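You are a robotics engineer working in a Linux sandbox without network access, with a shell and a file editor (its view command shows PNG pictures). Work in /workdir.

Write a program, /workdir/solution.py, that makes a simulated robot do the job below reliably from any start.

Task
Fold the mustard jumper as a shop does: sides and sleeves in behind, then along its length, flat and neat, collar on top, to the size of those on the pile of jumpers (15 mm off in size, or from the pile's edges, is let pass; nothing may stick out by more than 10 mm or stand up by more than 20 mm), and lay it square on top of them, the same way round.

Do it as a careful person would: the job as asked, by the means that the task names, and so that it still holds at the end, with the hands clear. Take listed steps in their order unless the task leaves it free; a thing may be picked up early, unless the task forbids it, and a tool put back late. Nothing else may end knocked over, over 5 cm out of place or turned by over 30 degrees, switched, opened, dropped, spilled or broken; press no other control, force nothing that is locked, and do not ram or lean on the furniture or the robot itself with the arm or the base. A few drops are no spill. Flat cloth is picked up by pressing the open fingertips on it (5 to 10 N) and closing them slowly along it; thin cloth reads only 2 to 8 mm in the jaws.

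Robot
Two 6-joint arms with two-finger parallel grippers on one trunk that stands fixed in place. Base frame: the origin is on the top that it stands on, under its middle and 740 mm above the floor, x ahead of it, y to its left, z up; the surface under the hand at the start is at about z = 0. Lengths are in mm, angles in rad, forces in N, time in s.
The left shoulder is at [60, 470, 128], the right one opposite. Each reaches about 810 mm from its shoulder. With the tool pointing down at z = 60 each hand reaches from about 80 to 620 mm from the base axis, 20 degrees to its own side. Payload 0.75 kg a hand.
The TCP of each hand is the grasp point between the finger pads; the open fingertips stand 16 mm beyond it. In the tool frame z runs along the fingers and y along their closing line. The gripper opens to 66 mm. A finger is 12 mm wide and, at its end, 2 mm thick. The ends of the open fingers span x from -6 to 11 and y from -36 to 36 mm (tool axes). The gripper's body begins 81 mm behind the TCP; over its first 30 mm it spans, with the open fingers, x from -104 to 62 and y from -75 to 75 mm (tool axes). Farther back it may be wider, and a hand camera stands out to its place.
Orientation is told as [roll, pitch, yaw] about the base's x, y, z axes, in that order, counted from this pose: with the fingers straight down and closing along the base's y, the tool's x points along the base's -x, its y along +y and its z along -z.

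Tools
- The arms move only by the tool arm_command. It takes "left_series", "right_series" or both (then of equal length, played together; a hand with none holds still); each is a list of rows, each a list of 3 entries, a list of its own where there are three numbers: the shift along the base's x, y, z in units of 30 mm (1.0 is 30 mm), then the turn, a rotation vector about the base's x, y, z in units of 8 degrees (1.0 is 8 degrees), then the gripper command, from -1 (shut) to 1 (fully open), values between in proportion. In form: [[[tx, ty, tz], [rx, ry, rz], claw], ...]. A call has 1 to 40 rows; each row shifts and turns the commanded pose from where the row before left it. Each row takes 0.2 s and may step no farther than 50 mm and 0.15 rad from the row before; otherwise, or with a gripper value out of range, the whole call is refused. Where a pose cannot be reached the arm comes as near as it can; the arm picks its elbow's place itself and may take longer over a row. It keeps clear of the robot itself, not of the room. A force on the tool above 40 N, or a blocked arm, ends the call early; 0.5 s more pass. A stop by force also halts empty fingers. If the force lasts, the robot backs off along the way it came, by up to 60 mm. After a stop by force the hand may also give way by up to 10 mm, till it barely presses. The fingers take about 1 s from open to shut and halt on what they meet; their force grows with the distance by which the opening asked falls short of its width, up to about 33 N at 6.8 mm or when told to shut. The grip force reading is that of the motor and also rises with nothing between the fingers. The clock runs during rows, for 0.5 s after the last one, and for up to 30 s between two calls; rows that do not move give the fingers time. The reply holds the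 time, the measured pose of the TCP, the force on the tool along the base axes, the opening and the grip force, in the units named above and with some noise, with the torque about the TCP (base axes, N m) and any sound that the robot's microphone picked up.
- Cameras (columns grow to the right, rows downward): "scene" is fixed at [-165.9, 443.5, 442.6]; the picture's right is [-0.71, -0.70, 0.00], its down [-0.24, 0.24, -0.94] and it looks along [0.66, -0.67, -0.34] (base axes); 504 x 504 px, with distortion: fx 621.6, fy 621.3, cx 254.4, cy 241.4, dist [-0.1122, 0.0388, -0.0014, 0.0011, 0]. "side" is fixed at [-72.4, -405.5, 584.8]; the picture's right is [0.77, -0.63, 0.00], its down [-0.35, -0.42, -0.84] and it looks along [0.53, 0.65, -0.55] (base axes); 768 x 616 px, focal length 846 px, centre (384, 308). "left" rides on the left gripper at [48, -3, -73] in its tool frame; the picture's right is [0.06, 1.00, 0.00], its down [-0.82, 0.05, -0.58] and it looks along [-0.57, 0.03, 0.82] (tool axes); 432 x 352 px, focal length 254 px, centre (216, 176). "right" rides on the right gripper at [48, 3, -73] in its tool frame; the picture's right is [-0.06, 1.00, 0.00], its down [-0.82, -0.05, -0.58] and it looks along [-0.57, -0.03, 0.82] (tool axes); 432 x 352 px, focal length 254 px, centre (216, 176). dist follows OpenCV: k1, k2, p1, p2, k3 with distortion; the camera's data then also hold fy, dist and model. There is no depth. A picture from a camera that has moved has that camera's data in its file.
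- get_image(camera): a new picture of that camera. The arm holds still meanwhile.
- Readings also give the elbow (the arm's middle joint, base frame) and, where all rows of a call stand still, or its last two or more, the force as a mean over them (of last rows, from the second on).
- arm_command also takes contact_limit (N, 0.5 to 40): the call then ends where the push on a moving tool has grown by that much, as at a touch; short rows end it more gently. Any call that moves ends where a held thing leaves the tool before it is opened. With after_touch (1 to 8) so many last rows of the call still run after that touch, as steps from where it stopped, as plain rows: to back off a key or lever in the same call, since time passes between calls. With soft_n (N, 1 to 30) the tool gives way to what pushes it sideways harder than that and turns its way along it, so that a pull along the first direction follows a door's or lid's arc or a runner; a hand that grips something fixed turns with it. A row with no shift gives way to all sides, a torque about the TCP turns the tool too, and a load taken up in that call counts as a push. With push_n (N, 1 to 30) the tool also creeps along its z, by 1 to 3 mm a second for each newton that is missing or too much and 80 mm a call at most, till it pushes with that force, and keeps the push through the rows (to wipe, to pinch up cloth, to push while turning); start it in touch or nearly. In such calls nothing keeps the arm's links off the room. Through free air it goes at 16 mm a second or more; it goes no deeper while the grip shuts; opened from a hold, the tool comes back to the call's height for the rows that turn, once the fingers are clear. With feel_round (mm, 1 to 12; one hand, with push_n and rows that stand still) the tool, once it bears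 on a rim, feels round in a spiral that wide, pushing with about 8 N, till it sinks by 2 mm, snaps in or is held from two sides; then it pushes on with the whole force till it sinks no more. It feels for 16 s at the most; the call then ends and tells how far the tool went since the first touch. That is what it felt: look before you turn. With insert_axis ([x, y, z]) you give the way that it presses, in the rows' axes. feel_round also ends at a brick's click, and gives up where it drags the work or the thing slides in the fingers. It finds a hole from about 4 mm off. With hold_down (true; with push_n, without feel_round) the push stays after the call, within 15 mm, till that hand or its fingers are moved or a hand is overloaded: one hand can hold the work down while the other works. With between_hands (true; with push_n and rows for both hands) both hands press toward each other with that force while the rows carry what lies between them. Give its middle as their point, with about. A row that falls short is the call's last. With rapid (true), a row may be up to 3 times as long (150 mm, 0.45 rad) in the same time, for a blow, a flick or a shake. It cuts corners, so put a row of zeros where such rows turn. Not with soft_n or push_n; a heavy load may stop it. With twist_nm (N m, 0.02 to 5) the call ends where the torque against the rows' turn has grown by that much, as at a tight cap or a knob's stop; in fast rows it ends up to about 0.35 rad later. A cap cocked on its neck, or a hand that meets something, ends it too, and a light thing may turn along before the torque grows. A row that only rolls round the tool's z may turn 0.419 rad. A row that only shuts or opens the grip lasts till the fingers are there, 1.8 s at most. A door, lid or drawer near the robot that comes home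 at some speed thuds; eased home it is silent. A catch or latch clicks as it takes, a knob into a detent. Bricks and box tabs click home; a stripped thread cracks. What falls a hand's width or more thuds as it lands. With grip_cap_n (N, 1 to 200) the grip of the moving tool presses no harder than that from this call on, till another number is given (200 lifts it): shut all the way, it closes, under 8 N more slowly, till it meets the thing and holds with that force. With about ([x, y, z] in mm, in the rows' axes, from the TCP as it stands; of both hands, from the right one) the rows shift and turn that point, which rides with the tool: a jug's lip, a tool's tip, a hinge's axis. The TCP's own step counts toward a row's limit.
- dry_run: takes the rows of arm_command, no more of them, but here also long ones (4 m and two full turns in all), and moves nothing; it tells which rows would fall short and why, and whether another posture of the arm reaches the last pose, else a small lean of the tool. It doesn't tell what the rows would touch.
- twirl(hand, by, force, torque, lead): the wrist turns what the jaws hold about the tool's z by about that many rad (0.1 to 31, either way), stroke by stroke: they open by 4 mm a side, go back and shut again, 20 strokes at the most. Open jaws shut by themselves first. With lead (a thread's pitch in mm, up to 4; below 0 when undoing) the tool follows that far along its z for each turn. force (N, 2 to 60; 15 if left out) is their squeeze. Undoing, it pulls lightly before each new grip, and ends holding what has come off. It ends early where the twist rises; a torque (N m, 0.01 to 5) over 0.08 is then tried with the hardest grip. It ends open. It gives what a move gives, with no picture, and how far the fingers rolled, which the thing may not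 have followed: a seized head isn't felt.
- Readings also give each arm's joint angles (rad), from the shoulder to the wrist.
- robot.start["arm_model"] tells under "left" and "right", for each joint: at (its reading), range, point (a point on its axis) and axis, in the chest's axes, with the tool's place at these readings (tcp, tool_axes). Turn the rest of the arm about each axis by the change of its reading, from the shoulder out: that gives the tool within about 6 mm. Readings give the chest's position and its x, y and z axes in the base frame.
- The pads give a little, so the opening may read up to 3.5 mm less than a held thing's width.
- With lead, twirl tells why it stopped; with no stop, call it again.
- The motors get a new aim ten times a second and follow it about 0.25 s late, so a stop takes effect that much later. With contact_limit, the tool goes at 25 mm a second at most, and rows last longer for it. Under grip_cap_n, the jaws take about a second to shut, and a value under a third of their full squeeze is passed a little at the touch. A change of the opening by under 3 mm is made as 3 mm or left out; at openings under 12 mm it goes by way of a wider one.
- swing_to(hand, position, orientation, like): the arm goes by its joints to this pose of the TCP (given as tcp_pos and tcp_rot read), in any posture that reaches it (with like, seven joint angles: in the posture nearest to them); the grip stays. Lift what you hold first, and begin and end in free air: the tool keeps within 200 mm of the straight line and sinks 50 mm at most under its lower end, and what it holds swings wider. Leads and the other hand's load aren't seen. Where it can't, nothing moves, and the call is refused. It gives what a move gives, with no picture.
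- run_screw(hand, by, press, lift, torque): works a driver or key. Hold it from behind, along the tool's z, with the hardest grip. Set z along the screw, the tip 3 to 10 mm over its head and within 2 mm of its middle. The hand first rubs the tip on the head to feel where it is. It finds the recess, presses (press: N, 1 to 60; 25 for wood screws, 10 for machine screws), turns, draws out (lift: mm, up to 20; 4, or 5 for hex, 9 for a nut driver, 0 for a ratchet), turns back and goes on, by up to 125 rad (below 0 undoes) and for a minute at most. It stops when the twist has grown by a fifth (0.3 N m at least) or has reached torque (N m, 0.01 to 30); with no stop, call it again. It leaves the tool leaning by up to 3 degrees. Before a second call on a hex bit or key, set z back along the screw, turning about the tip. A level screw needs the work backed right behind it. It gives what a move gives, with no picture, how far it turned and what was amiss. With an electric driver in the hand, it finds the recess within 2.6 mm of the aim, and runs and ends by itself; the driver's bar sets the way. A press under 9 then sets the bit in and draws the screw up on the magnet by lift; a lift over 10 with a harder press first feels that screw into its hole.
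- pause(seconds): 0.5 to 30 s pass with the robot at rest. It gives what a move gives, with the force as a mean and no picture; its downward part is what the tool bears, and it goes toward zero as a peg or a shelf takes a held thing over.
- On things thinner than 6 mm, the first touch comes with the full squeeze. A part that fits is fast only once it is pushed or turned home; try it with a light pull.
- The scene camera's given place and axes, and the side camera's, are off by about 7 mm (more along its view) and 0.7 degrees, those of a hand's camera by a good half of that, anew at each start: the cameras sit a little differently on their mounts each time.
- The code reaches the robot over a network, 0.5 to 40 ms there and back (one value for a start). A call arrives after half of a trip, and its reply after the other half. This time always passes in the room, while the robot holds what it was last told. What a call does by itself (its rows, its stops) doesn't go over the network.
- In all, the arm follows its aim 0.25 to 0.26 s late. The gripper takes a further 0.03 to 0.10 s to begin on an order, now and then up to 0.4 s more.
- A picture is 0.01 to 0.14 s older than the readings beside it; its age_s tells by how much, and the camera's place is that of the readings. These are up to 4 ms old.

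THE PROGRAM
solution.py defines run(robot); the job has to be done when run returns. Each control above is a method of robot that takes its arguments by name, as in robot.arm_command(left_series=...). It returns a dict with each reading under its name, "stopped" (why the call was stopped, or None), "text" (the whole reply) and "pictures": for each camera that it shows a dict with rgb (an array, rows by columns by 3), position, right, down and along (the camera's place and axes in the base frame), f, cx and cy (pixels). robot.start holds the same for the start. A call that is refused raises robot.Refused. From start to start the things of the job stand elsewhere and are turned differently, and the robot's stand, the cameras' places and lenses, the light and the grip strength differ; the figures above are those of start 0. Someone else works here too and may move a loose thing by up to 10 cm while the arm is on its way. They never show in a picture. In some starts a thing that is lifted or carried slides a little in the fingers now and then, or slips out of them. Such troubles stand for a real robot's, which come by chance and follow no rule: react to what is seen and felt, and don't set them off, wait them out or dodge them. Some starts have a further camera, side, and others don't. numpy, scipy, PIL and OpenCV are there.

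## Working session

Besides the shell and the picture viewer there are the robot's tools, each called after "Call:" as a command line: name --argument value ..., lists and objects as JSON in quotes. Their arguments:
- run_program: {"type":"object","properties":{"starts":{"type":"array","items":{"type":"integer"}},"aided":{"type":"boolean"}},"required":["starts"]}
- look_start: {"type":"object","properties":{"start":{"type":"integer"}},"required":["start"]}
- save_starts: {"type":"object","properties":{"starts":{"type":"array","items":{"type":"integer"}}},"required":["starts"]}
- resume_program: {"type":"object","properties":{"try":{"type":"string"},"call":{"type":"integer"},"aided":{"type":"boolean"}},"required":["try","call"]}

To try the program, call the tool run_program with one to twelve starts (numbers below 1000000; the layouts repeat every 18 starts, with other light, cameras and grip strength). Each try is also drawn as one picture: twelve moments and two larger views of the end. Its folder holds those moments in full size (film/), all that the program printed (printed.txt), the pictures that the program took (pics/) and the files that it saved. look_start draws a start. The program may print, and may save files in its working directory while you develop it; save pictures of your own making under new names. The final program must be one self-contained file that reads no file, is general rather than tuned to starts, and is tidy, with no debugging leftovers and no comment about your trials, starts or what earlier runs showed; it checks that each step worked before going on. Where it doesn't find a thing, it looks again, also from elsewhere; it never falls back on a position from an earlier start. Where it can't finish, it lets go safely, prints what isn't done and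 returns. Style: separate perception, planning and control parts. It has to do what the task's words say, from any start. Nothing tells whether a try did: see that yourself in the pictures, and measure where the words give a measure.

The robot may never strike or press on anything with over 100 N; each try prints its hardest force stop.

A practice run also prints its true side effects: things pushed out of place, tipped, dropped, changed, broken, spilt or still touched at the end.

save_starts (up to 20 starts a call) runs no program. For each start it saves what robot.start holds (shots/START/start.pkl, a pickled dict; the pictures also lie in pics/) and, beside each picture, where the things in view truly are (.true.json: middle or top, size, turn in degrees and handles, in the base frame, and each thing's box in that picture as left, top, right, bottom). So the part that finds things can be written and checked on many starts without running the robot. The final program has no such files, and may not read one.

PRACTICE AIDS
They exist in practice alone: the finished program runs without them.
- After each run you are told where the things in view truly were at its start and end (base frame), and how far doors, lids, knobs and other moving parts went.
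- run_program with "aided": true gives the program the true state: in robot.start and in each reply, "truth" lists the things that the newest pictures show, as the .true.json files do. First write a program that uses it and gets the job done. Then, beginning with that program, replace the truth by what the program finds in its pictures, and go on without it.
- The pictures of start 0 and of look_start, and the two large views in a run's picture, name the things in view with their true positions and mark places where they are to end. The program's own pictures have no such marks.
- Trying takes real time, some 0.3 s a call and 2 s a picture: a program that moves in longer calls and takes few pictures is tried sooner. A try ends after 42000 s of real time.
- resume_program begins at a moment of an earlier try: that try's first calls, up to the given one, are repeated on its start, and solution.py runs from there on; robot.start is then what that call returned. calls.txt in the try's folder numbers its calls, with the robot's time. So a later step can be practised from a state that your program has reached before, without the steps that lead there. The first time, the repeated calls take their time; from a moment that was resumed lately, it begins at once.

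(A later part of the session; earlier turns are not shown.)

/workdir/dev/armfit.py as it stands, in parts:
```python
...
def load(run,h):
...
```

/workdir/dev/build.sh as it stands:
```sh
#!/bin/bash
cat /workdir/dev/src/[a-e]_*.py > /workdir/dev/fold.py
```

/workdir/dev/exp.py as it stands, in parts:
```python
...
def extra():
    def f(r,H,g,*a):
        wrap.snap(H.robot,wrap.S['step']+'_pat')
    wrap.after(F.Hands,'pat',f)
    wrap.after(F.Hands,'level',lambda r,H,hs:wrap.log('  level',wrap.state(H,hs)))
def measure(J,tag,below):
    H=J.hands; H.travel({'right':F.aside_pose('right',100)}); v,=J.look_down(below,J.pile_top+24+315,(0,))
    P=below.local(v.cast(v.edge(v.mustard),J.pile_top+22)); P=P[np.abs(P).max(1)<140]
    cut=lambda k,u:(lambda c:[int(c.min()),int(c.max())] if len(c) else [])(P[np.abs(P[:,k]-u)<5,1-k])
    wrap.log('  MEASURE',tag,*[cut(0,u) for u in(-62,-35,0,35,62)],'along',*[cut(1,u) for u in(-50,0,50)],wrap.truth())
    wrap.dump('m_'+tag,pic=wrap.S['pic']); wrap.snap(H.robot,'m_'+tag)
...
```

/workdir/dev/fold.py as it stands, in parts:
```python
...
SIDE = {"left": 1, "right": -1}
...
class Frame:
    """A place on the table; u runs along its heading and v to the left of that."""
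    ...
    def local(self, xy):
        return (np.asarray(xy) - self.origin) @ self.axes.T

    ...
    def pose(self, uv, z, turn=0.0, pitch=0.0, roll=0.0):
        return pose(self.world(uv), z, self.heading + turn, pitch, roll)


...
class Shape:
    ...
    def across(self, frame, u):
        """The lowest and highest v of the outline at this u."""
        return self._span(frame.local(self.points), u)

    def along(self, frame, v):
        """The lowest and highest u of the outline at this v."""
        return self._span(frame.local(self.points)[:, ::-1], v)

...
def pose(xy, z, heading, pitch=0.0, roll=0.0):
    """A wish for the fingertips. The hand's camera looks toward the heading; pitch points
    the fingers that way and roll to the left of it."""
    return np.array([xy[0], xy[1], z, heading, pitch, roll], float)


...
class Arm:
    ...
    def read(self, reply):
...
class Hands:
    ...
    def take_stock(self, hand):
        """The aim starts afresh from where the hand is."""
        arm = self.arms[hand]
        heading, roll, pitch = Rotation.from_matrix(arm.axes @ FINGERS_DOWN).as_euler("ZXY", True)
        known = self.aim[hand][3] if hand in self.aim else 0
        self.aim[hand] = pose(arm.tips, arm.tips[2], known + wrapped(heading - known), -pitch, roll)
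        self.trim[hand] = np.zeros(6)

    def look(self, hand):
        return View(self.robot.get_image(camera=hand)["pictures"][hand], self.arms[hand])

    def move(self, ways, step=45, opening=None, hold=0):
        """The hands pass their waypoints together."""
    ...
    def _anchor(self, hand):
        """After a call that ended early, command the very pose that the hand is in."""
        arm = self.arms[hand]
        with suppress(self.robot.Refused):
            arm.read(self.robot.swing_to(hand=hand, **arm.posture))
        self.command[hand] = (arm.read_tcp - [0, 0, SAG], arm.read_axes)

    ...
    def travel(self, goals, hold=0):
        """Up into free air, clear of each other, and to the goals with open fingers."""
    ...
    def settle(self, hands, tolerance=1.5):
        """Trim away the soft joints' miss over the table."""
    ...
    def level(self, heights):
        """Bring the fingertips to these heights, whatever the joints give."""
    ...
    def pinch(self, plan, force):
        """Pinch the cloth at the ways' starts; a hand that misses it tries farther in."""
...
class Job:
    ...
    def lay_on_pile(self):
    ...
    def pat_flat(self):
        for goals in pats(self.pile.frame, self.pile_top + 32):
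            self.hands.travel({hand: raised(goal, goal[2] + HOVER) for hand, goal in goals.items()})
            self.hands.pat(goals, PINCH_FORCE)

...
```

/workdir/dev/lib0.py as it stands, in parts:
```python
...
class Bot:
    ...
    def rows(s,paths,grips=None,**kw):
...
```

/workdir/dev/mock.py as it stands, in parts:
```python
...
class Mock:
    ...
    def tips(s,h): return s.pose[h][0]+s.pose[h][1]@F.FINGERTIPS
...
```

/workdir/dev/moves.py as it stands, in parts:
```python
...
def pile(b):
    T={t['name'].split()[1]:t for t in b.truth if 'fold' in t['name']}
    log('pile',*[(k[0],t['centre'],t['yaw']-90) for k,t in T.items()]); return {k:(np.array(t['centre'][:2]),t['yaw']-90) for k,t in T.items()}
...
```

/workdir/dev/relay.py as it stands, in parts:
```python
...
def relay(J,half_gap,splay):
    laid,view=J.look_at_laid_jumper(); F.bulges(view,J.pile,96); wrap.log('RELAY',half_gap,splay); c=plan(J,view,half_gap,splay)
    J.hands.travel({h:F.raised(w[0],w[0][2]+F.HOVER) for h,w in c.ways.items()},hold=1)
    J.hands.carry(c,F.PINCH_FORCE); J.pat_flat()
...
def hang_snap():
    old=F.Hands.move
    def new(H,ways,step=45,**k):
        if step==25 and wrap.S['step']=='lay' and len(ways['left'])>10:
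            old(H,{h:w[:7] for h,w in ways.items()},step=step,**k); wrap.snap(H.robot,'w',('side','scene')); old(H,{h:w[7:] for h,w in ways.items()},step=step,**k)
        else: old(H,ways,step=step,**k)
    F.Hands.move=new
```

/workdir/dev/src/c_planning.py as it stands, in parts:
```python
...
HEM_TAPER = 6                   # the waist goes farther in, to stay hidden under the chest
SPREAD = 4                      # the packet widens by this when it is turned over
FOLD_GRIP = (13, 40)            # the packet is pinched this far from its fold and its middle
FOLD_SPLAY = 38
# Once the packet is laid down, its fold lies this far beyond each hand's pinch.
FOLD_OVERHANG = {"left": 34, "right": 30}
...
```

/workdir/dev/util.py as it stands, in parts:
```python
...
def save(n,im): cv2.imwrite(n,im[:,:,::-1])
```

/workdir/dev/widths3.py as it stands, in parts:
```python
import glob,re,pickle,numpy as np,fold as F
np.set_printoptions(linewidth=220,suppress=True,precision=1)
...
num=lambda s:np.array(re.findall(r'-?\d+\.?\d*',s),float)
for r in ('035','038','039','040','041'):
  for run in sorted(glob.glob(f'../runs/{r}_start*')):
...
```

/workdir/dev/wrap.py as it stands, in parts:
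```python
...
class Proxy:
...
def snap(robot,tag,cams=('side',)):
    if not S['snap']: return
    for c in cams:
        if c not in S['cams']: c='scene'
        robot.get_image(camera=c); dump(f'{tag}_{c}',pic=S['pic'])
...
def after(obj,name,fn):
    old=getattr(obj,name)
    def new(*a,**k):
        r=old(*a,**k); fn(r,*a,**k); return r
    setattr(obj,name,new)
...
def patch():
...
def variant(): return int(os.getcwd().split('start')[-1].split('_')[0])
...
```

View /tmp/s.png

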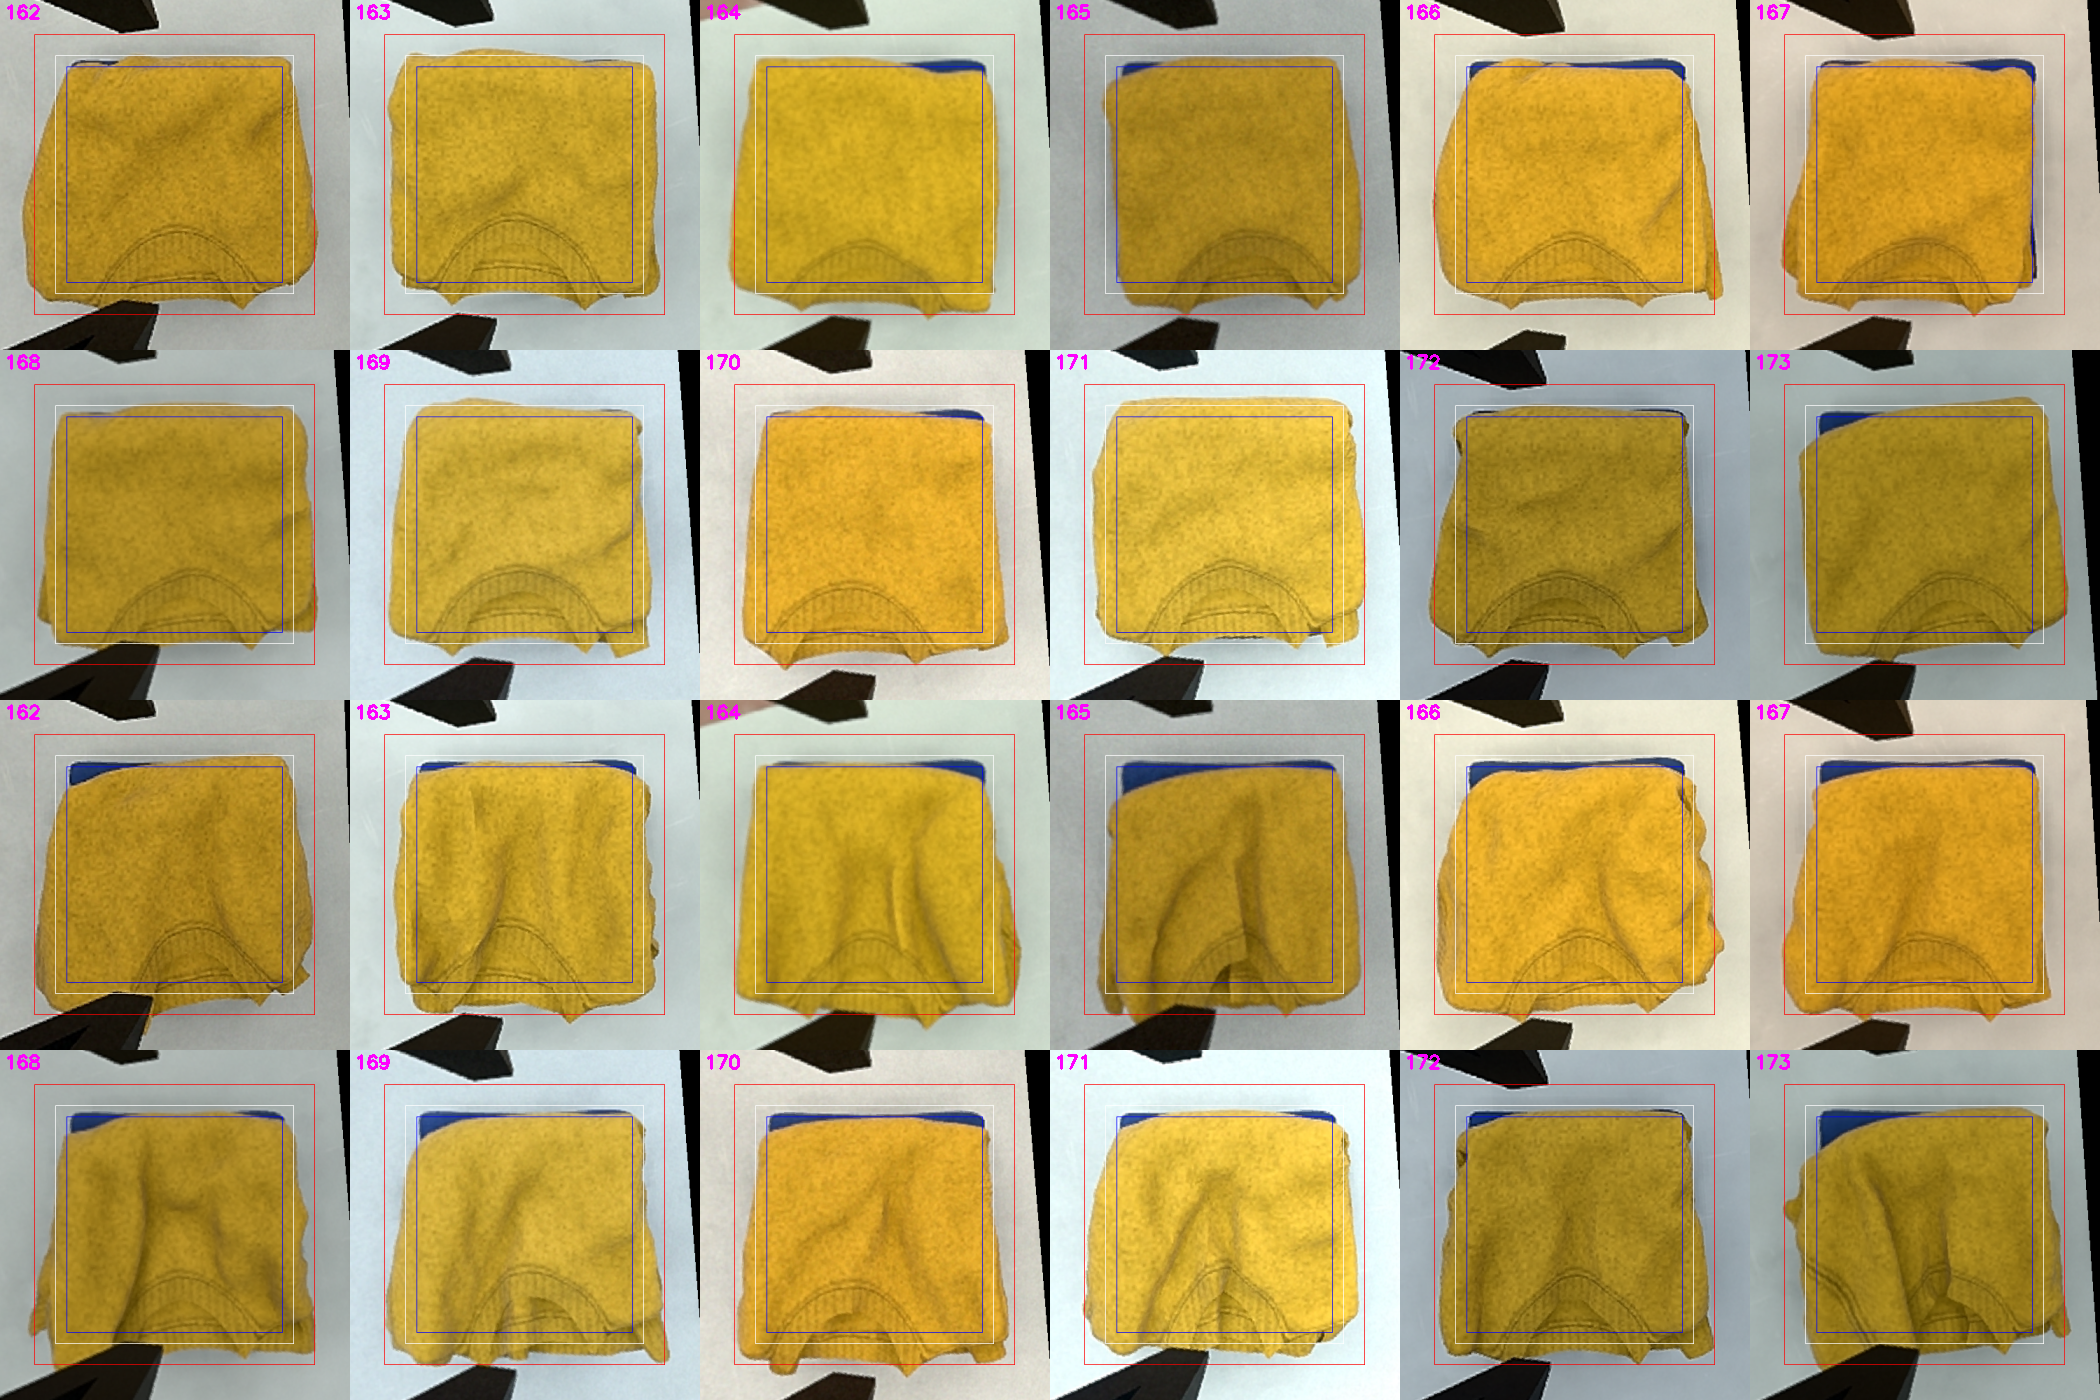

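```bash
cd /workdir/runs; for r in 021 022 023 024 025 026 027 028 035 038; do d=$(ls -d ${r}_* | head -1); echo $r $(grep -h -E "^FOLD_GRIP|half_gap =|half_gap  =" $d/fold_copy.txt 2>/dev/null | cut -c1-100); done; cd ../dev; sed -i "s/for r in ('035','038','039','040','041'):/for r in sys.argv[1:]:/; s/^import glob/import sys,glob/" widths3.py; python widths3.py 048; A=1 python sheet.py 048 'w_scene@-1' 6 1800; cp /tmp/s.png /tmp/a.png; A=1 python sheet.py 048 'w_side' 6 1800;  python -c "
import cv2,numpy as np; cv2.imwrite('/tmp/s.png',np.vstack([cv2.imread('/tmp/a.png'),cv2.imread('/tmp/s.png')]))"
```

```text
021 middle, half_gap = edges.mean(), np.ptp(edges) / 2 - 20
022 middle, half_gap = edges.mean(), np.ptp(edges) / 2 - 20
023 middle, half_gap = edges.mean(), np.ptp(edges) / 2 - 20
024 middle, half_gap = edges.mean(), np.ptp(edges) / 2 - 20
025 FOLD_GRIP = (32, 13) # the packet is pinched this far from its sides and its fold middle, half_gap = edges.mean(), max(np.ptp(edges) / 2 - FOLD_GRIP[0], 54)
026 FOLD_GRIP = (32, 13) # the packet is pinched this far from its sides and its fold middle, half_gap = edges.mean(), max(np.ptp(edges) / 2 - FOLD_GRIP[0], 54)
027
028 FOLD_GRIP = (32, 13) # the packet is pinched this far from its sides and its fold middle, half_gap = edges.mean(), max(np.ptp(edges) / 2 - FOLD_GRIP[0], 54)
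035 FOLD_GRIP = (32, 13) # the packet is pinched this far from its sides and its fold middle, half_gap = edges.mean(), max(np.ptp(edges) / 2 - FOLD_GRIP[0], 54)
038 FOLD_GRIP = (32, 13) # the packet is pinched this far from its sides and its fold middle, half_gap = edges.mean(), max(np.ptp(edges) / 2 - FOLD_GRIP[0], 54)
['run', 'start', 'lay', 'w35', 'wmax', 'wfold', 's80', 's200', 's345', 'pfold', 'pmid', 'gap0', 'dgap1', 'dgap2', 'g', 'depth', 'head', 't1', 't2', 't3']
[[ 48 165   3 173 183 167 168 155 148 167 166  74   4   4  19  28 -22  32  56  47]
 [ 48 167   5 175 179 159 144 147 144 151 149  65   8  11  21  29 -23  40  70  49]
 [ 48 170   8 183 189 163 158 151 139 158 153  74   1   1  19  30 -12  32  56  47]
 [ 48 169   7 184 185 165 161 154 145 164 158  71   5   5  24  31 -23  32  63  53]
 [ 48 173  11 186 190 168 174 165 146 176 167  74   4   5  19  30 -22  30  53  52]
 [ 48 163   1 186 192 186 177 166 149 181 172  70   2   4  18  30 -22  30  54  49]
 [ 48 172  10 187 197 166 161 156 148 160 154  72   4   4  17  28 -11  39  55  42]
 [ 48 164   2 188 191 171 162 161 150 165 165  67   8   9  16  30 -15  33  50  47]
 [ 48 171   9 190 193 177 171 160 149 175 165  71   4   6  21  33 -11  33  65  53]
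 [ 48 168   6 193 197 180 161 158 150 169 157  70   5   6  18  31 -16  35  57  55]
 [ 48 166   4 198 206 161 163 160 143 154 158  71   6   6  18  36 -12  34  58  53]
 [ 48 162   0 208 209 167 159 158 149 161 153  70   7   5  15  41 -16  31  55  51]]
{'run': np.float64(nan), 'start': np.float64(-0.26), 'lay': np.float64(-0.26), 'w35': np.float64(1.0), 'wmax': np.float64(0.95), 'wfold': np.float64(0.15), 's80': np.float64(0.09), 's200': np.float64(0.41), 's345': np.float64(0.25), 'pfold': np.float64(-0.01), 'pmid': np.float64(-0.14), 'gap0': np.float64(-0.06), 'dgap1': np.float64(0.16), 'dgap2': np.float64(-0.09), 'g': np.float64(-0.58), 'depth': np.float64(0.86), 'head': np.float64(0.5), 't1': np.float64(-0.24), 't2': np.float64(-0.29), 't3': np.float64(0.39)}
numpy/lib/_function_base_impl.py:3065: RuntimeWarning: invalid value encountered in divide
  c /= stddev[:, None]
numpy/lib/_function_base_impl.py:3066: RuntimeWarning: invalid value encountered in divide
  c /= stddev[None, :]
```

View /tmp/s.png

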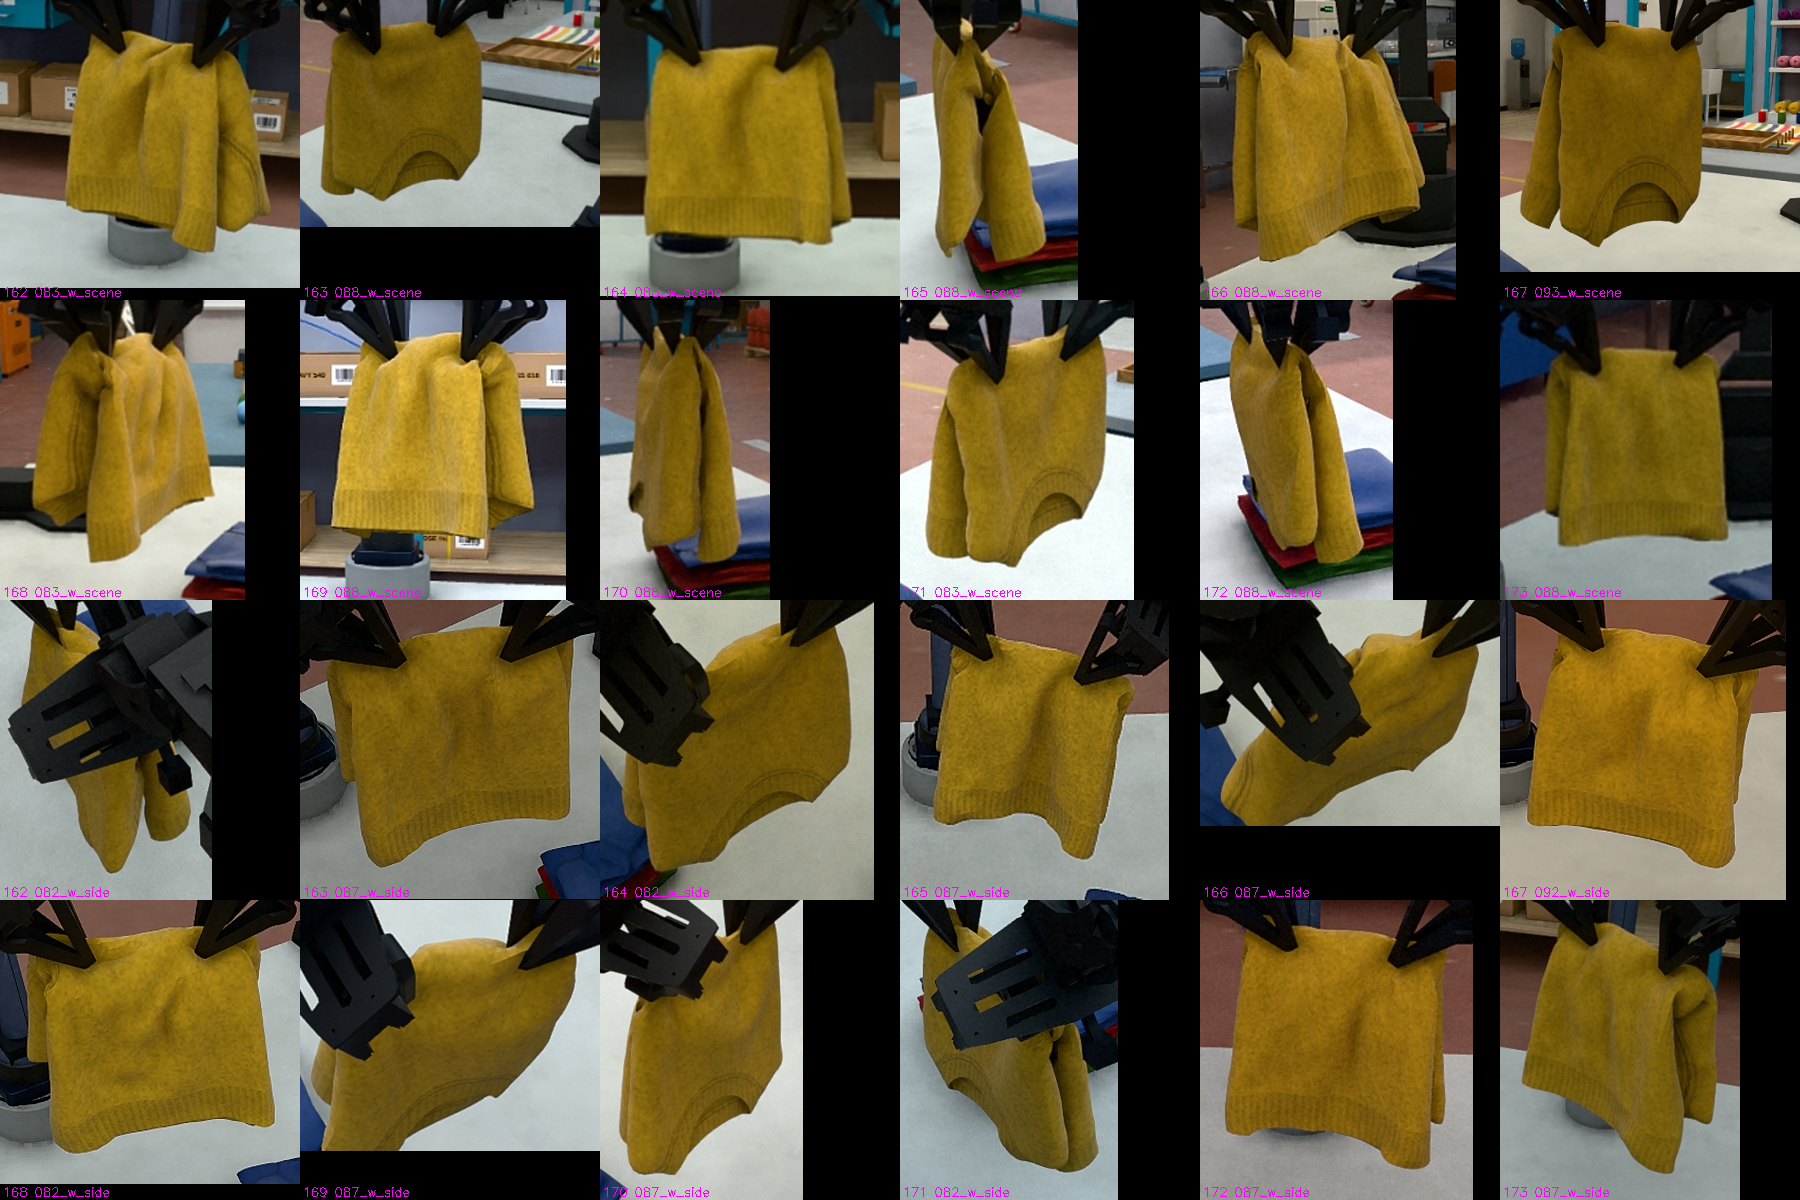

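```bash
cd /workdir/runs; for r in 023_start* ; do echo $r; break; done; sed -n '/== lay/,/== return/p' $r/log.txt | cut -c1-170 | head -30; ls $r | grep -E "lay|pat|squ|check|ret" | tr '\n' ' '; echo; sed -n '/== lay/,/RELAY/p' 048_start162/log.txt | cut -c1-190
```

```text
023_start15
ck_return.pk 
== lay call 255 t 305 real 3632
  top (322,163,-15.9) 170x165 h68  T:M neck[344, -153, 2] c[263, -149, 16] top51 b(326,163,-16) r(321,166,-15) g(326,159,-17)
  far 84.7 of 84.9
  far 85.1 of 84.9
  packet (288,-150,-5.4) 181x153 h0  T:M neck[344, -153, 2] c[263, -149, 16] top51 b(326,163,-16) r(321,166,-15) g(326,159,-17)
  across [-80, 81] [-76, 77] [-68, 73] along [-90, 64] [-92, 91] [-92, 90] [-84, 92] [-73, 89]
  press |l [223, -113, 16] e[5, -10, 35] F19 g45.2 |r [209, -179, 16] e[4, 3, 16] F11 g45.5
  hold |l [228, -113, 16] e[10, -10, 35] F17 g6.5
  hold |r [208, -180, 14] e[3, 2, 14] F10 g8.3
  hold |l [380, 186, 114] e[-1, -2, 1] F-0 g5.7 |r [364, 111, 113] e[-1, -1, 0] F-0 g7.8
  level |l [383, 185, 106] e[2, -3, 7] F3 g5.7 |r [365, 112, 105] e[0, 0, 5] F2 g7.8
== pat call 286 t 343 real 4875
  press |l [380, 201, 91] e[0, -2, 12] F8 g65.8 |r [351, 100, 86] e[1, 3, 12] F12 g65.8
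  press |l [329, 216, 91] e[2, -2, 12] F8 g65.5 |r [299, 112, 88] e[2, 0, -3] F7 g65.5
== square call 317 t 368 real 5770
  top (320,169,-12.9) 170x198 h93  T:M neck[235, 190, 75] c[342, 164, 92] top119 b(326,164,-16) r(321,166,-15) g(326,159,-17)
  bulges 96 24 32 [-101  108] [-99, 106] [-100, 108] [-96, 102] [-89, 93] [-85, 82]
RELAY 30 43
```

```bash
cd /workdir/dev; ls ../runs/023_start15 | tr '\n' ' ' | cut -c1-900; echo; grep -c "== lay" ../runs/02[2-8]_*/log.txt | grep -v ":0" | cut -c9-11 | uniq -c; cat > flare.py <<'E'
import sys,glob,re,numpy as np,fold as F
np.set_printoptions(linewidth=220,suppress=True,precision=1,threshold=100000)
num=lambda s:np.array(re.findall(r'-?\d+\.?\d*',s),float)
names='run start side flare edge g0 g1 z inset depth F cmd pflare sflare'.split(); rows=[]
for r in sys.argv[1:]:
  for run in sorted(glob.glob(f'../runs/{r}_start*')):
    P={p.split()[0]:p for p in open(run+'/log.txt').read().split('== ')[1:]}
    b=num(re.findall(r'bulges.*',P['square'])[0])[5:].reshape(-1,2)
    h=np.array([num(x) for x in re.findall(r'\|[lr] (\[.*?g[\d.]+)',''.join(re.findall(r'(?:hold|level).*\n',P['lay'])))])[-6:]
    pk=num(re.findall(r'packet (.*?) h',P['lay'])[-1]); f=F.Frame(*pk[:3])
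    pa=num(re.findall(r'across(.*?)along',P['lay'])[-1]).reshape(-1,2); al=num(re.findall(r'along(.*)',P['lay'])[-1]).reshape(-1,2)
    st=num(re.findall(r'across(.*?)along',P['side2'])[-1]).reshape(-1,2)
    for i,(s,k) in enumerate(((1,1),(-1,0))):
        a=f.local(h[i,:2]); e=s*b[:,k]; o=-s*st[:,1-k]
        rows.append([int(r),int(run.split('start')[-1]),s,max(e[:3])-e[4],max(e[:3]),h[i,-1],h[2+i,-1],h[i,2],s*(pa[0,k]-a[1]),a[0]-al[1+2*k,0],h[i,-2],h[i,-3],s*(pa[1,k]-pa[0,k]),o[1]-o[3]])
R=np.array(rows)
for r in np.unique(R[:,0]).tolist()+[0]:
    Q=R[R[:,0]==r] if r else R; print(r,'mean',Q.mean(0)[3:],'sd',Q.std(0)[3:]); print('   ',{n:float(round(np.corrcoef(Q[:,3],Q[:,i])[0,1],2)) for i,n in enumerate(names) if i>1})
print(names); np.save('/tmp/flare.npy',R)
E
python flare.py 035 038 048; python -c "
import numpy as np; np.set_printoptions(linewidth=220,suppress=True,precision=1,threshold=100000); R=np.load('/tmp/flare.npy'); R=R[np.argsort(R[:,3])]; print(R[:8]); print(R[-14:])"
```

```text
000_cal_left.pkl 001_cal_right.pkl 002_cal_left.pkl 003_cal_right.pkl 004_cal_left.pkl 005_cal_right.pkl 006_cal_left.pkl 007_cal_right.pkl 008_cal_left.pkl 009_cal_right.pkl 010_cal_left.pkl 011_cal_right.pkl 012_cal_left.pkl 013_cal_right.pkl 014_pile_left.pkl 015_pile_left.pkl 016_pile_left.pkl 017_sleeveL_left.pkl 018_sleeveL_right.pkl 019_sleeveL_map.pkl 020_sleeveL_left.pkl 021_sleeveL_left.pkl 022_sleeveL_right.pkl 023_sleeveL_map.pkl 024_sleeveL_end_side.pkl 025_sleeveR_right.pkl 026_sleeveR_left.pkl 027_sleeveR_right.pkl 028_sleeveR_map.pkl 029_sleeveR_end_side.pkl 030_side1_right.pkl 031_side1_left.pkl 032_side1_left.pkl 033_side1_right.pkl 034_side1_map.pkl 035_side1_end_side.pkl 036_side2_left.pkl 037_side2_right.pkl 038_side2_left.pkl 039_side2_right.pkl 040_side2_map.pkl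 041_side2_left.pkl 042_side2_right.pkl 043_side2_left.pkl 044_side2_right.pkl 045_side2_map.pkl 046_side

     11 023
     10 024
     12 025
     12 026
     12 028
35.0 mean [ 2.2 91.2  9.6  8.7 13.9 34.9 16.8 10.7 14.9  0.4  1.8] sd [7.  6.3 1.4 1.3 1.8 2.2 2.2 2.3 2.9 3.7 1.6]
    {'side': 0.23, 'flare': 1.0, 'edge': 0.9, 'g0': -0.08, 'g1': -0.03, 'z': 0.1, 'inset': 0.01, 'depth': -0.15, 'F': -0.25, 'cmd': 0.07, 'pflare': -0.43, 'sflare': -0.4}
38.0 mean [ 4.3 92.2  9.9  8.9 14.  34.3 17.2 11.5 15.6 -1.6  3.1] sd [6.1 6.6 1.6 1.5 1.8 2.6 2.3 3.  3.4 4.3 2. ]
    {'side': 0.22, 'flare': 1.0, 'edge': 0.87, 'g0': -0.33, 'g1': -0.34, 'z': -0.08, 'inset': -0.04, 'depth': 0.3, 'F': 0.05, 'cmd': 0.17, 'pflare': -0.25, 'sflare': -0.02}
48.0 mean [10.8 95.4  9.4  8.5 15.  47.2 14.7 10.8 16.6 -2.7  2.8] sd [7.2 7.3 1.6 1.5 1.4 4.5 2.1 2.9 5.2 2.9 2.5]
    {'side': 0.15, 'flare': 1.0, 'edge': 0.78, 'g0': -0.11, 'g1': -0.08, 'z': 0.3, 'inset': -0.38, 'depth': 0.33, 'F': 0.21, 'cmd': 0.42, 'pflare': 0.22, 'sflare': -0.41}
0 mean [ 5.8 92.9  9.6  8.7 14.3 38.8 16.2 11.  15.7 -1.3  2.6] sd [7.7 7.  1.6 1.5 1.7 6.8 2.5 2.8 4.  3.9 2.1]
    {'side': 0.17, 'flare': 1.0, 'edge': 0.84, 'g0': -0.18, 'g1': -0.17, 'z': 0.21, 'inset': 0.32, 'depth': -0.08, 'F': 0.01, 'cmd': 0.31, 'pflare': -0.28, 'sflare': -0.18}
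['run', 'start', 'side', 'flare', 'edge', 'g0', 'g1', 'z', 'inset', 'depth', 'F', 'cmd', 'pflare', 'sflare']
[[ 38.  146.   -1.   -8.   79.    9.4   8.7  15.   32.5  14.    9.   12.    2.    1. ]
 [ 35.  154.   -1.   -7.   84.    8.6   8.1  14.   36.6  13.3   9.   14.   -0.    2. ]
 [ 35.  161.   -1.   -7.   87.    8.4   7.7  15.   34.8  15.9  13.   15.    2.    1. ]
 [ 35.  122.   -1.   -6.   82.    7.2   6.6  14.   29.9  17.1  11.   11.   -1.    1. ]
 [ 35.  146.   -1.   -6.   84.   10.8   9.9  14.   35.7  18.4  13.   13.    9.    4. ]
 [ 35.  157.    1.   -5.   86.   12.6  11.   15.   35.9  16.1  11.   16.   -1.    2. ]
 [ 35.  156.   -1.   -5.   86.    8.6   7.8  16.   33.6  15.2   9.   15.    2.    2. ]
 [ 38.   95.   -1.   -5.   77.   10.8   9.6  16.   32.7  15.1  13.   13.    1.   -1. ]]
[[ 48.  172.   -1.   13.   93.    9.1   8.1  14.   44.8  14.3  12.   13.   -4.    2. ]
 [ 48.  173.   -1.   13.  101.   10.8   9.1  17.   49.5  12.8   9.   16.   -4.    5. ]
 [ 48.  165.   -1.   14.   96.    9.9   8.7  16.   48.3  15.2  16.   15.   -2.    8. ]
 [ 48.  170.    1.   14.   94.   11.2  10.7  17.   44.2  13.6   9.   18.   -2.    3. ]
 [ 48.  164.    1.   14.  104.    8.8   8.3  16.   51.   14.2  14.   29.    0.   -1. ]
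 [ 35.  154.    1.   15.  101.    9.9   9.7  15.   37.4  16.5   8.   16.   -3.   -1. ]
 [ 38.  147.    1.   15.  100.    8.2   7.2  13.   33.5  16.3   9.   15.   -3.    4. ]
 [ 48.  162.   -1.   15.  100.    8.3   7.8  14.   42.6  15.2  10.   14.   -4.    0. ]
 [ 48.  172.    1.   17.  103.    8.3   7.8  13.   43.3  14.3   8.   14.   -2.    3. ]
 [ 35.  153.   -1.   18.  104.    8.4   7.8  15.   34.9  11.2   9.   12.   -6.   -1. ]
 [ 48.  166.    1.   20.   99.    7.    6.5  16.   43.7  17.3   9.   17.    4.    2. ]
 [ 48.  167.    1.   20.  101.   11.4  10.6  15.   41.3  11.   11.   17.    1.   -3. ]
 [ 48.  166.   -1.   22.  104.   10.8   9.5  16.   39.9  17.6  12.   15.   -0.    1. ]
 [ 48.  162.    1.   26.  108.    6.5   5.7  16.   49.8  20.8  17.   35.   -4.    1. ]]
```

```bash
cd /workdir/dev; ls ../runs/024_start*/ | grep pkl | sed 's/^[0-9]*_//' | sort | uniq -c | awk '{printf "%s:%s ",$2,$1}' | tr ' ' '\n' | grep -v -E "^(cal|sleeve|side|length|turn|pile)" | tr '\n' ' '; d=$(ls -d ../runs/024_start* | head -1); grep -n -A22 "^def transfer" $d/fold_copy.txt | cut -c1-130
```

```text
fetch_left.pkl:30 lay_close_left.pkl:10 lay_close_right.pkl:10 lay_end_side.pkl:10 lay_left.pkl:30 lay_map.pkl:10 lay_right.pkl:20 square_before_side.pkl:10 square_end_side.pkl:10 square_left.pkl:40 773:def transfer(shape, packet, pile, pile_top):
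774-    """The packet hangs from its fold and is trailed over the pile, collar first."""
775-    frame = packet.frame
776-    edges = shape.across(frame, -packet.length / 2 + 25)
777-    middle, half_gap = edges.mean(), np.ptp(edges) / 2 - 20
778-    release = packet.length / 2 - 27
779-    hanging = pile_top + packet.length + 20
780-    ways = {}
781-    for hand, side in SIDE.items():
782-        v = middle + side * half_gap
783-        fold = shape.along(frame, v)[0] + 13
784-        way = [frame.pose((fold + u, v), z, -side * 90, SPLAY)
785-               for u, z in ((0, 6), *LIFT, (80, hanging))]
786-        course = [(-135, hanging, 0), (-135, pile_top + 140, 0)]
787-        course += [(release + u, pile_top + z, trail) for u, z, trail in DRAPE]
788-        way += [pile.pose((u, side * half_gap), z, -side * 90, SPLAY, -side * trail)
789-                for u, z, trail in course]
790-        ways[hand] = np.array(way)
791-    return Carry(ways, 46, (*26 * direction(pile.heading), 18))
792-
793-
794-# ---------------------------------------------------------------------------------------------
795-# Control
```

```bash
cd /workdir/dev; A=1 python sheet.py 024 'square_left@1' 6 1680
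```

```text
(no output)
```

View /tmp/s.png

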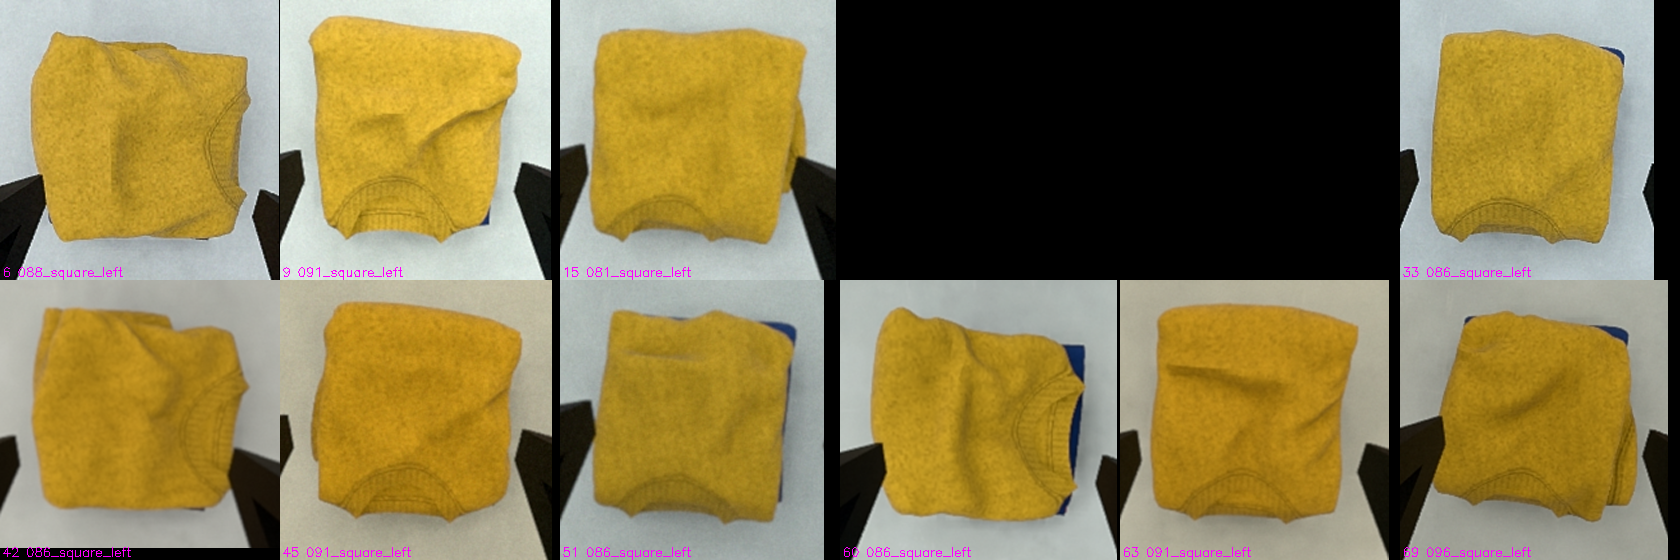

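```bash
cd /workdir/dev; python - <<'E'
p='src/c_planning.py'; s=open(p).read()
s=s.replace("FOLD_GRIP = (13, 40) ","FOLD_GRIP = (13, 54) ").replace("FOLD_SPLAY = 38\n","").replace("FOLD_SPLAY","SPLAY").replace("SPREAD = 4  ","SPREAD = 6  ")
open(p,'w').write(s)
E
./build.sh; cp fold.py fold_safe.txt
cat > tuck.py <<'E'
"""Tuck variants on a plain run's state, with the calibration of the same start in run 048."""
import os,re,pickle,numpy as np,fold as F,wrap,exp
def setup(robot):
    n=wrap.variant(); d=f'/workdir/runs/048_start{n}'; S=wrap.S; S['log']=open('log.txt','a'); wrap.patch(); P=wrap.Proxy(robot)
    J,keep=pickle.load(open(d+'/ck_square.pk','rb')); S.update(keep); S['step']='t'; H=J.hands; H.robot=P; exp.extra()
    r=robot.pause(seconds=.5)
    for h in F.HANDS: H.arms[h].read(r); H.aim[h][3]=-F.SIDE[h]*90; H.take_stock(h); H._anchor(h)
    b0=F.Frame(*map(float,re.findall(r' b\((.*?)\)',open(d+'/log.txt').read().split('== square')[1])[0].split(',')))
    H.look('left'); b,=[t for t in S['truth'] if 'blue' in t['name']]; f=J.pile.frame
    J.pile=F.replace(J.pile,frame=F.Frame(*(f.origin+np.array(b['centre'][:2])-b0.origin),f.heading+b['yaw']-90-b0.heading)); wrap.log('pile',wrap.bx(J.pile),J.pile_top)
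    return J
def tuck(J,u,path,pitch,opening,back=((8,22),(50,22))):
    H=J.hands; f=J.pile.frame; at=lambda v,z:{h:f.pose((u,s*v),J.pile_top+z,-s*90,pitch) for h,s in F.SIDE.items()}
    H.travel(at(135,70)); H.move(at(135,path[0][1]),step=20,opening=opening); H.move(at(*path[0]),step=20); H.settle(F.HANDS,3); H.level({h:J.pile_top+path[0][1] for h in F.HANDS})
    off={h:H.aim[h]-at(*path[0])[h] for h in F.HANDS}
    for p in path[1:]:
        H.move({h:at(*p)[h]+off[h] for h in F.HANDS},step=8); wrap.log('  at',p,[np.r_[f.local(H.arms[h].tips[:2]),H.arms[h].tips[2]-J.pile_top].round() for h in F.HANDS])
    wrap.snap(H.robot,'m_in',('side','left','right'))
    v,z=path[-1]; H.move({h:[at(v+a,z+b)[h]+off[h] for a,b in back] for h in F.HANDS},step=16)
def run(robot,script):
    J=setup(robot)
    for i,a in enumerate(script):
        if a: tuck(J,*a)
        wrap.log('TUCK',a); exp.measure(J,str(i),J.pile.frame)
E
cat > ../solution.py <<'E'
import sys; sys.path.insert(0,'/workdir/dev')
import tuck
def run(robot):
    tuck.run(robot,[None,(-50,[(118,-4),(96,-2),(86,11),(70,13)],35,40),(-50,[(118,-4),(96,-2),(86,11),(58,13)],35,40)])
E
grep -n -E "^37[0-3] " ../runs/047_start173/calls.txt; grep -c . ../runs/047_start173/calls.txt; grep get_image ../runs/047_start173/calls.txt | tail -10 | tr '\n' ';'
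```

```text
370:370 451.7 s get_image
371:371 458.0 s arm_command
372:372 460.0 s arm_command
373:373 460.9 s arm_command
390
285 337.1 s get_image;334 396.8 s get_image;336 402.4 s get_image;337 402.5 s get_image;351 423.4 s get_image;353 429.0 s get_image;354 429.1 s get_image;367 449.5 s get_image;370 451.7 s get_image;389 479.7 s get_image;
```

Call:
resume_program --try "047_start173" --call 334 --aided true

```text
start 173: the program ran to its end; ended at 447 s after 39 calls; force stops 0; side effects: fj pile was pushed out of place; picture: runs/049_start173/film.png
truly, at the start (base frame, mm): mustard jumper middle [402.0, -8.0, 2.0], its own corners (two of the hem, then the upper outer ends) [[506.0, 344.0, 6.0], [500.0, -362.0, 6.0], [259.0, -171.0, 1.0], [262.0, 157.0, 1.0]], the middle of its top edge [219.0, -6.0, 2.0], 100% lying open
truly, at the end (base frame, mm): mustard jumper middle [374.0, 158.0, 94.0], its own corners (two of the hem, then the upper outer ends) [[430.0, 166.0, 91.0], [396.0, 131.0, 83.0], [317.0, 192.0, 89.0], [333.0, 142.0, 90.0]], the middle of its top edge [284.0, 177.0, 93.0], 20% lying open; folded blue jumper middle [353.0, 151.0, 64.0], turned 80.0 degrees; folded red jumper middle [351.0, 176.0, 38.0], turned 69.0 degrees; folded green jumper middle [355.0, 169.0, 13.0], turned 67.0 degrees
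```

```bash
cd /workdir/dev; d=$(ls -d ../runs/* | tail -1); echo $d; cut -c1-200 $d/log.txt; A=.8 python sheet.py $(basename $d) 'm_0,m_in_left@0,m_in_right@0,m_1,m_in_side@1,m_in_left@1,m_in_right@1,m_2' 4 1600
```

```text
../runs/049_start173
   SWING left [367.7, 182.5, 309.9] [367.9, 182.6, 308.7] None
   SWING right [295.2, -247.0, 279.6] [295.2, -247.0, 279.4] None
pile (348,168,-22.4) 169x164 h96 73.88884167893096
TUCK None
  MEASURE 0 [-101, 100] [-101, 99] [-95, 91] [-90, 82] [-82, 81] along [-87, 82] [-77, 85] [-78, 85]  T:M neck[277, 194, 84] c[373, 165, 92] top120 b(353,174,-22) r(351,177,-21) g(355,170,-24)
  level |l [347, 298, 71] e[0, 2, 5] F2 g39.5 |r [255, 79, 67] e[-2, 1, -6] F-0 g39.9
   slid |l [337, 277, 68] e[-1, 2, 0] F0 g39.5 |r [264, 100, 71] e[-1, 2, -3] F0 g39.9
  at (96, -2) [array([-52.,  97.,  -6.]), array([-52., -95.,  -2.])]
   slid |l [331, 270, 74] e[-3, 4, -7] F-2 g39.5 |r [269, 110, 84] e[0, 3, -3] F-0 g39.9
  at (86, 11) [array([-54.,  88.,   1.]), array([-51., -84.,  11.])]
   slid |l [324, 256, 78] e[-5, 5, -5] F-1 g39.5 |r [275, 124, 86] e[0, 2, -4] F-1 g39.9
  at (70, 13) [array([-56.,  73.,   4.]), array([-51., -68.,  13.])]
   slid |l [342, 298, 104] e[-6, 0, -1] F-2 g39.5 |r [259, 80, 90] e[3, 4, -22] F0 g39.9
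TUCK (-50, [(118, -4), (96, -2), (86, 11), (70, 13)], 35, 40)
  MEASURE 1 [-101, 85] [-88, 82] [-94, 78] [-94, 77] [-90, 76] along [-77, 85] [-80, 85] [-78, 81]  T:M neck[272, 180, 84] c[370, 159, 93] top121 b(348,161,-15) r(351,176,-21) g(355,169,-23)
  level |l [347, 298, 72] e[1, 2, 7] F2 g39.5 |r [258, 80, 67] e[1, 2, -5] F-0 g39.9
   slid |l [337, 278, 68] e[-1, 2, 1] F0 g39.5 |r [265, 99, 71] e[0, 1, -3] F0 g40.2
  at (96, -2) [array([-52.,  97.,  -5.]), array([-51., -95.,  -2.])]
   slid |l [331, 270, 74] e[-4, 4, -7] F-1 g39.5 |r [269, 110, 83] e[0, 2, -4] F-1 g39.9
  at (86, 11) [array([-55.,  88.,   0.]), array([-51., -84.,  10.])]
   slid |l [322, 246, 78] e[-2, 5, -4] F1 g39.5 |r [279, 136, 85] e[0, 3, -4] F-0 g39.9
  at (58, 13) [array([-54.,  62.,   5.]), array([-51., -55.,  12.])]
   slid |l [338, 288, 102] e[-5, 1, -2] F-2 g39.5 |r [262, 92, 89] e[2, 5, -22] F-0 g39.9
TUCK (-50, [(118, -4), (96, -2), (86, 11), (58, 13)], 35, 40)
  MEASURE 2 [-74, 74] [-77, 73] [-88, 72] [-90, 74] [-89, 75] along [-84, 90] [-80, 90] [-75, 83]  T:M neck[284, 177, 93] c[374, 158, 94] top122 b(353,151,-10) r(351,176,-21) g(355,169,-23)
```

View /tmp/s.png

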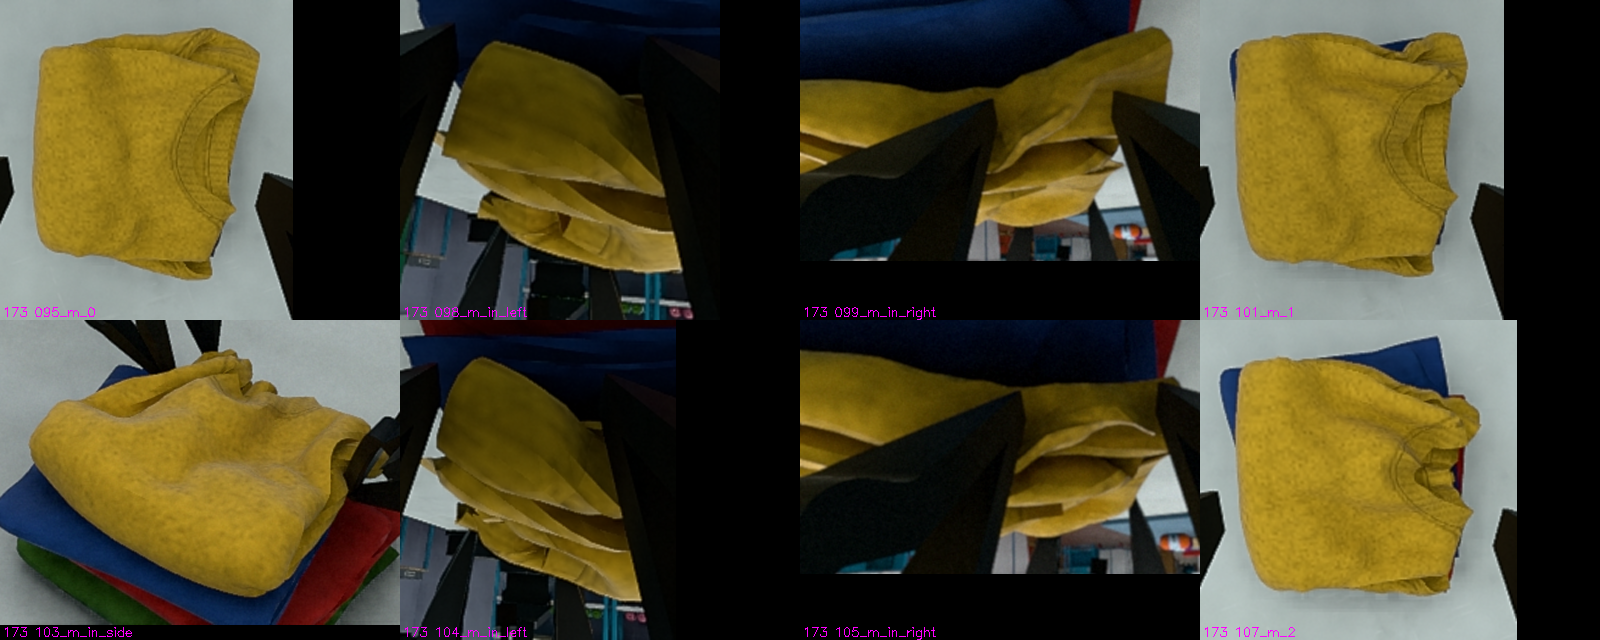

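```bash
cd /workdir/dev; grep get_image ../runs/047_start173/calls.txt | tail -17 | head -10 | tr '\n' ';'; cat > pinch.py <<'E'
"""Pinch variants for the transfer on a plain run's state; one a run from queue.txt."""
import pickle,numpy as np,fold as F,wrap,exp
def variant(V):
    for k,v in V.items():
        if k.isupper(): setattr(F,k,v)
    old=F.transfer
    def transfer(*a):
        c=old(*a); c.opening=V.get('opening',46)
        for h,s in F.SIDE.items():
            w=c.ways[h]; w[:,5]+=s*V.get('roll',0)*np.interp(range(len(w)),[0,3],[1,0])
        return c
    F.transfer=transfer
def run(robot):
    q=open('/workdir/dev/queue.txt').read().strip().split('\n'); open('/workdir/dev/queue.txt','w').write('\n'.join(q[1:])+'\n'); variant(eval('dict('+q[0]+')'))
    n=wrap.variant(); S=wrap.S; S['log']=open('log.txt','a'); wrap.patch(); P=wrap.Proxy(robot)
    J,keep=pickle.load(open(f'/workdir/runs/048_start{n}/ck_lay.pk','rb')); S.update(keep); S['step']='lay'; H=J.hands; H.robot=P
    r=robot.pause(seconds=.5)
    for h in F.HANDS: H.arms[h].read(r); H.take_stock(h); H._anchor(h)
    wrap.after(F.Hands,'press',lambda r,H,*a:S['step']=='lay' and wrap.snap(H.robot,'p0',('left','right')))
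    wrap.after(F.Hands,'pinch',lambda r,H,*a:wrap.snap(H.robot,'p1',('left','right')))
    import relay; relay.hang_snap()
    J.lay_on_pile(); S['step']='pat'; J.pat_flat(); exp.measure(J,'v',J.pile.frame); wrap.log('VARIANT',q[0])
E
printf 'roll=20\nroll=0\nroll=15,opening=62,FOLD_GRIP=(20,54)\n' > queue.txt
cat > ../solution.py <<'E'
import sys; sys.path.insert(0,'/workdir/dev')
import pinch
def run(robot): pinch.run(robot)
E
```

```text
273 323.4 s get_image;276 325.2 s get_image;278 331.3 s get_image;279 331.4 s get_image;281 334.5 s get_image;282 334.6 s get_image;284 337.1 s get_image;285 337.1 s get_image;334 396.8 s get_image;336 402.4 s get_image;
```

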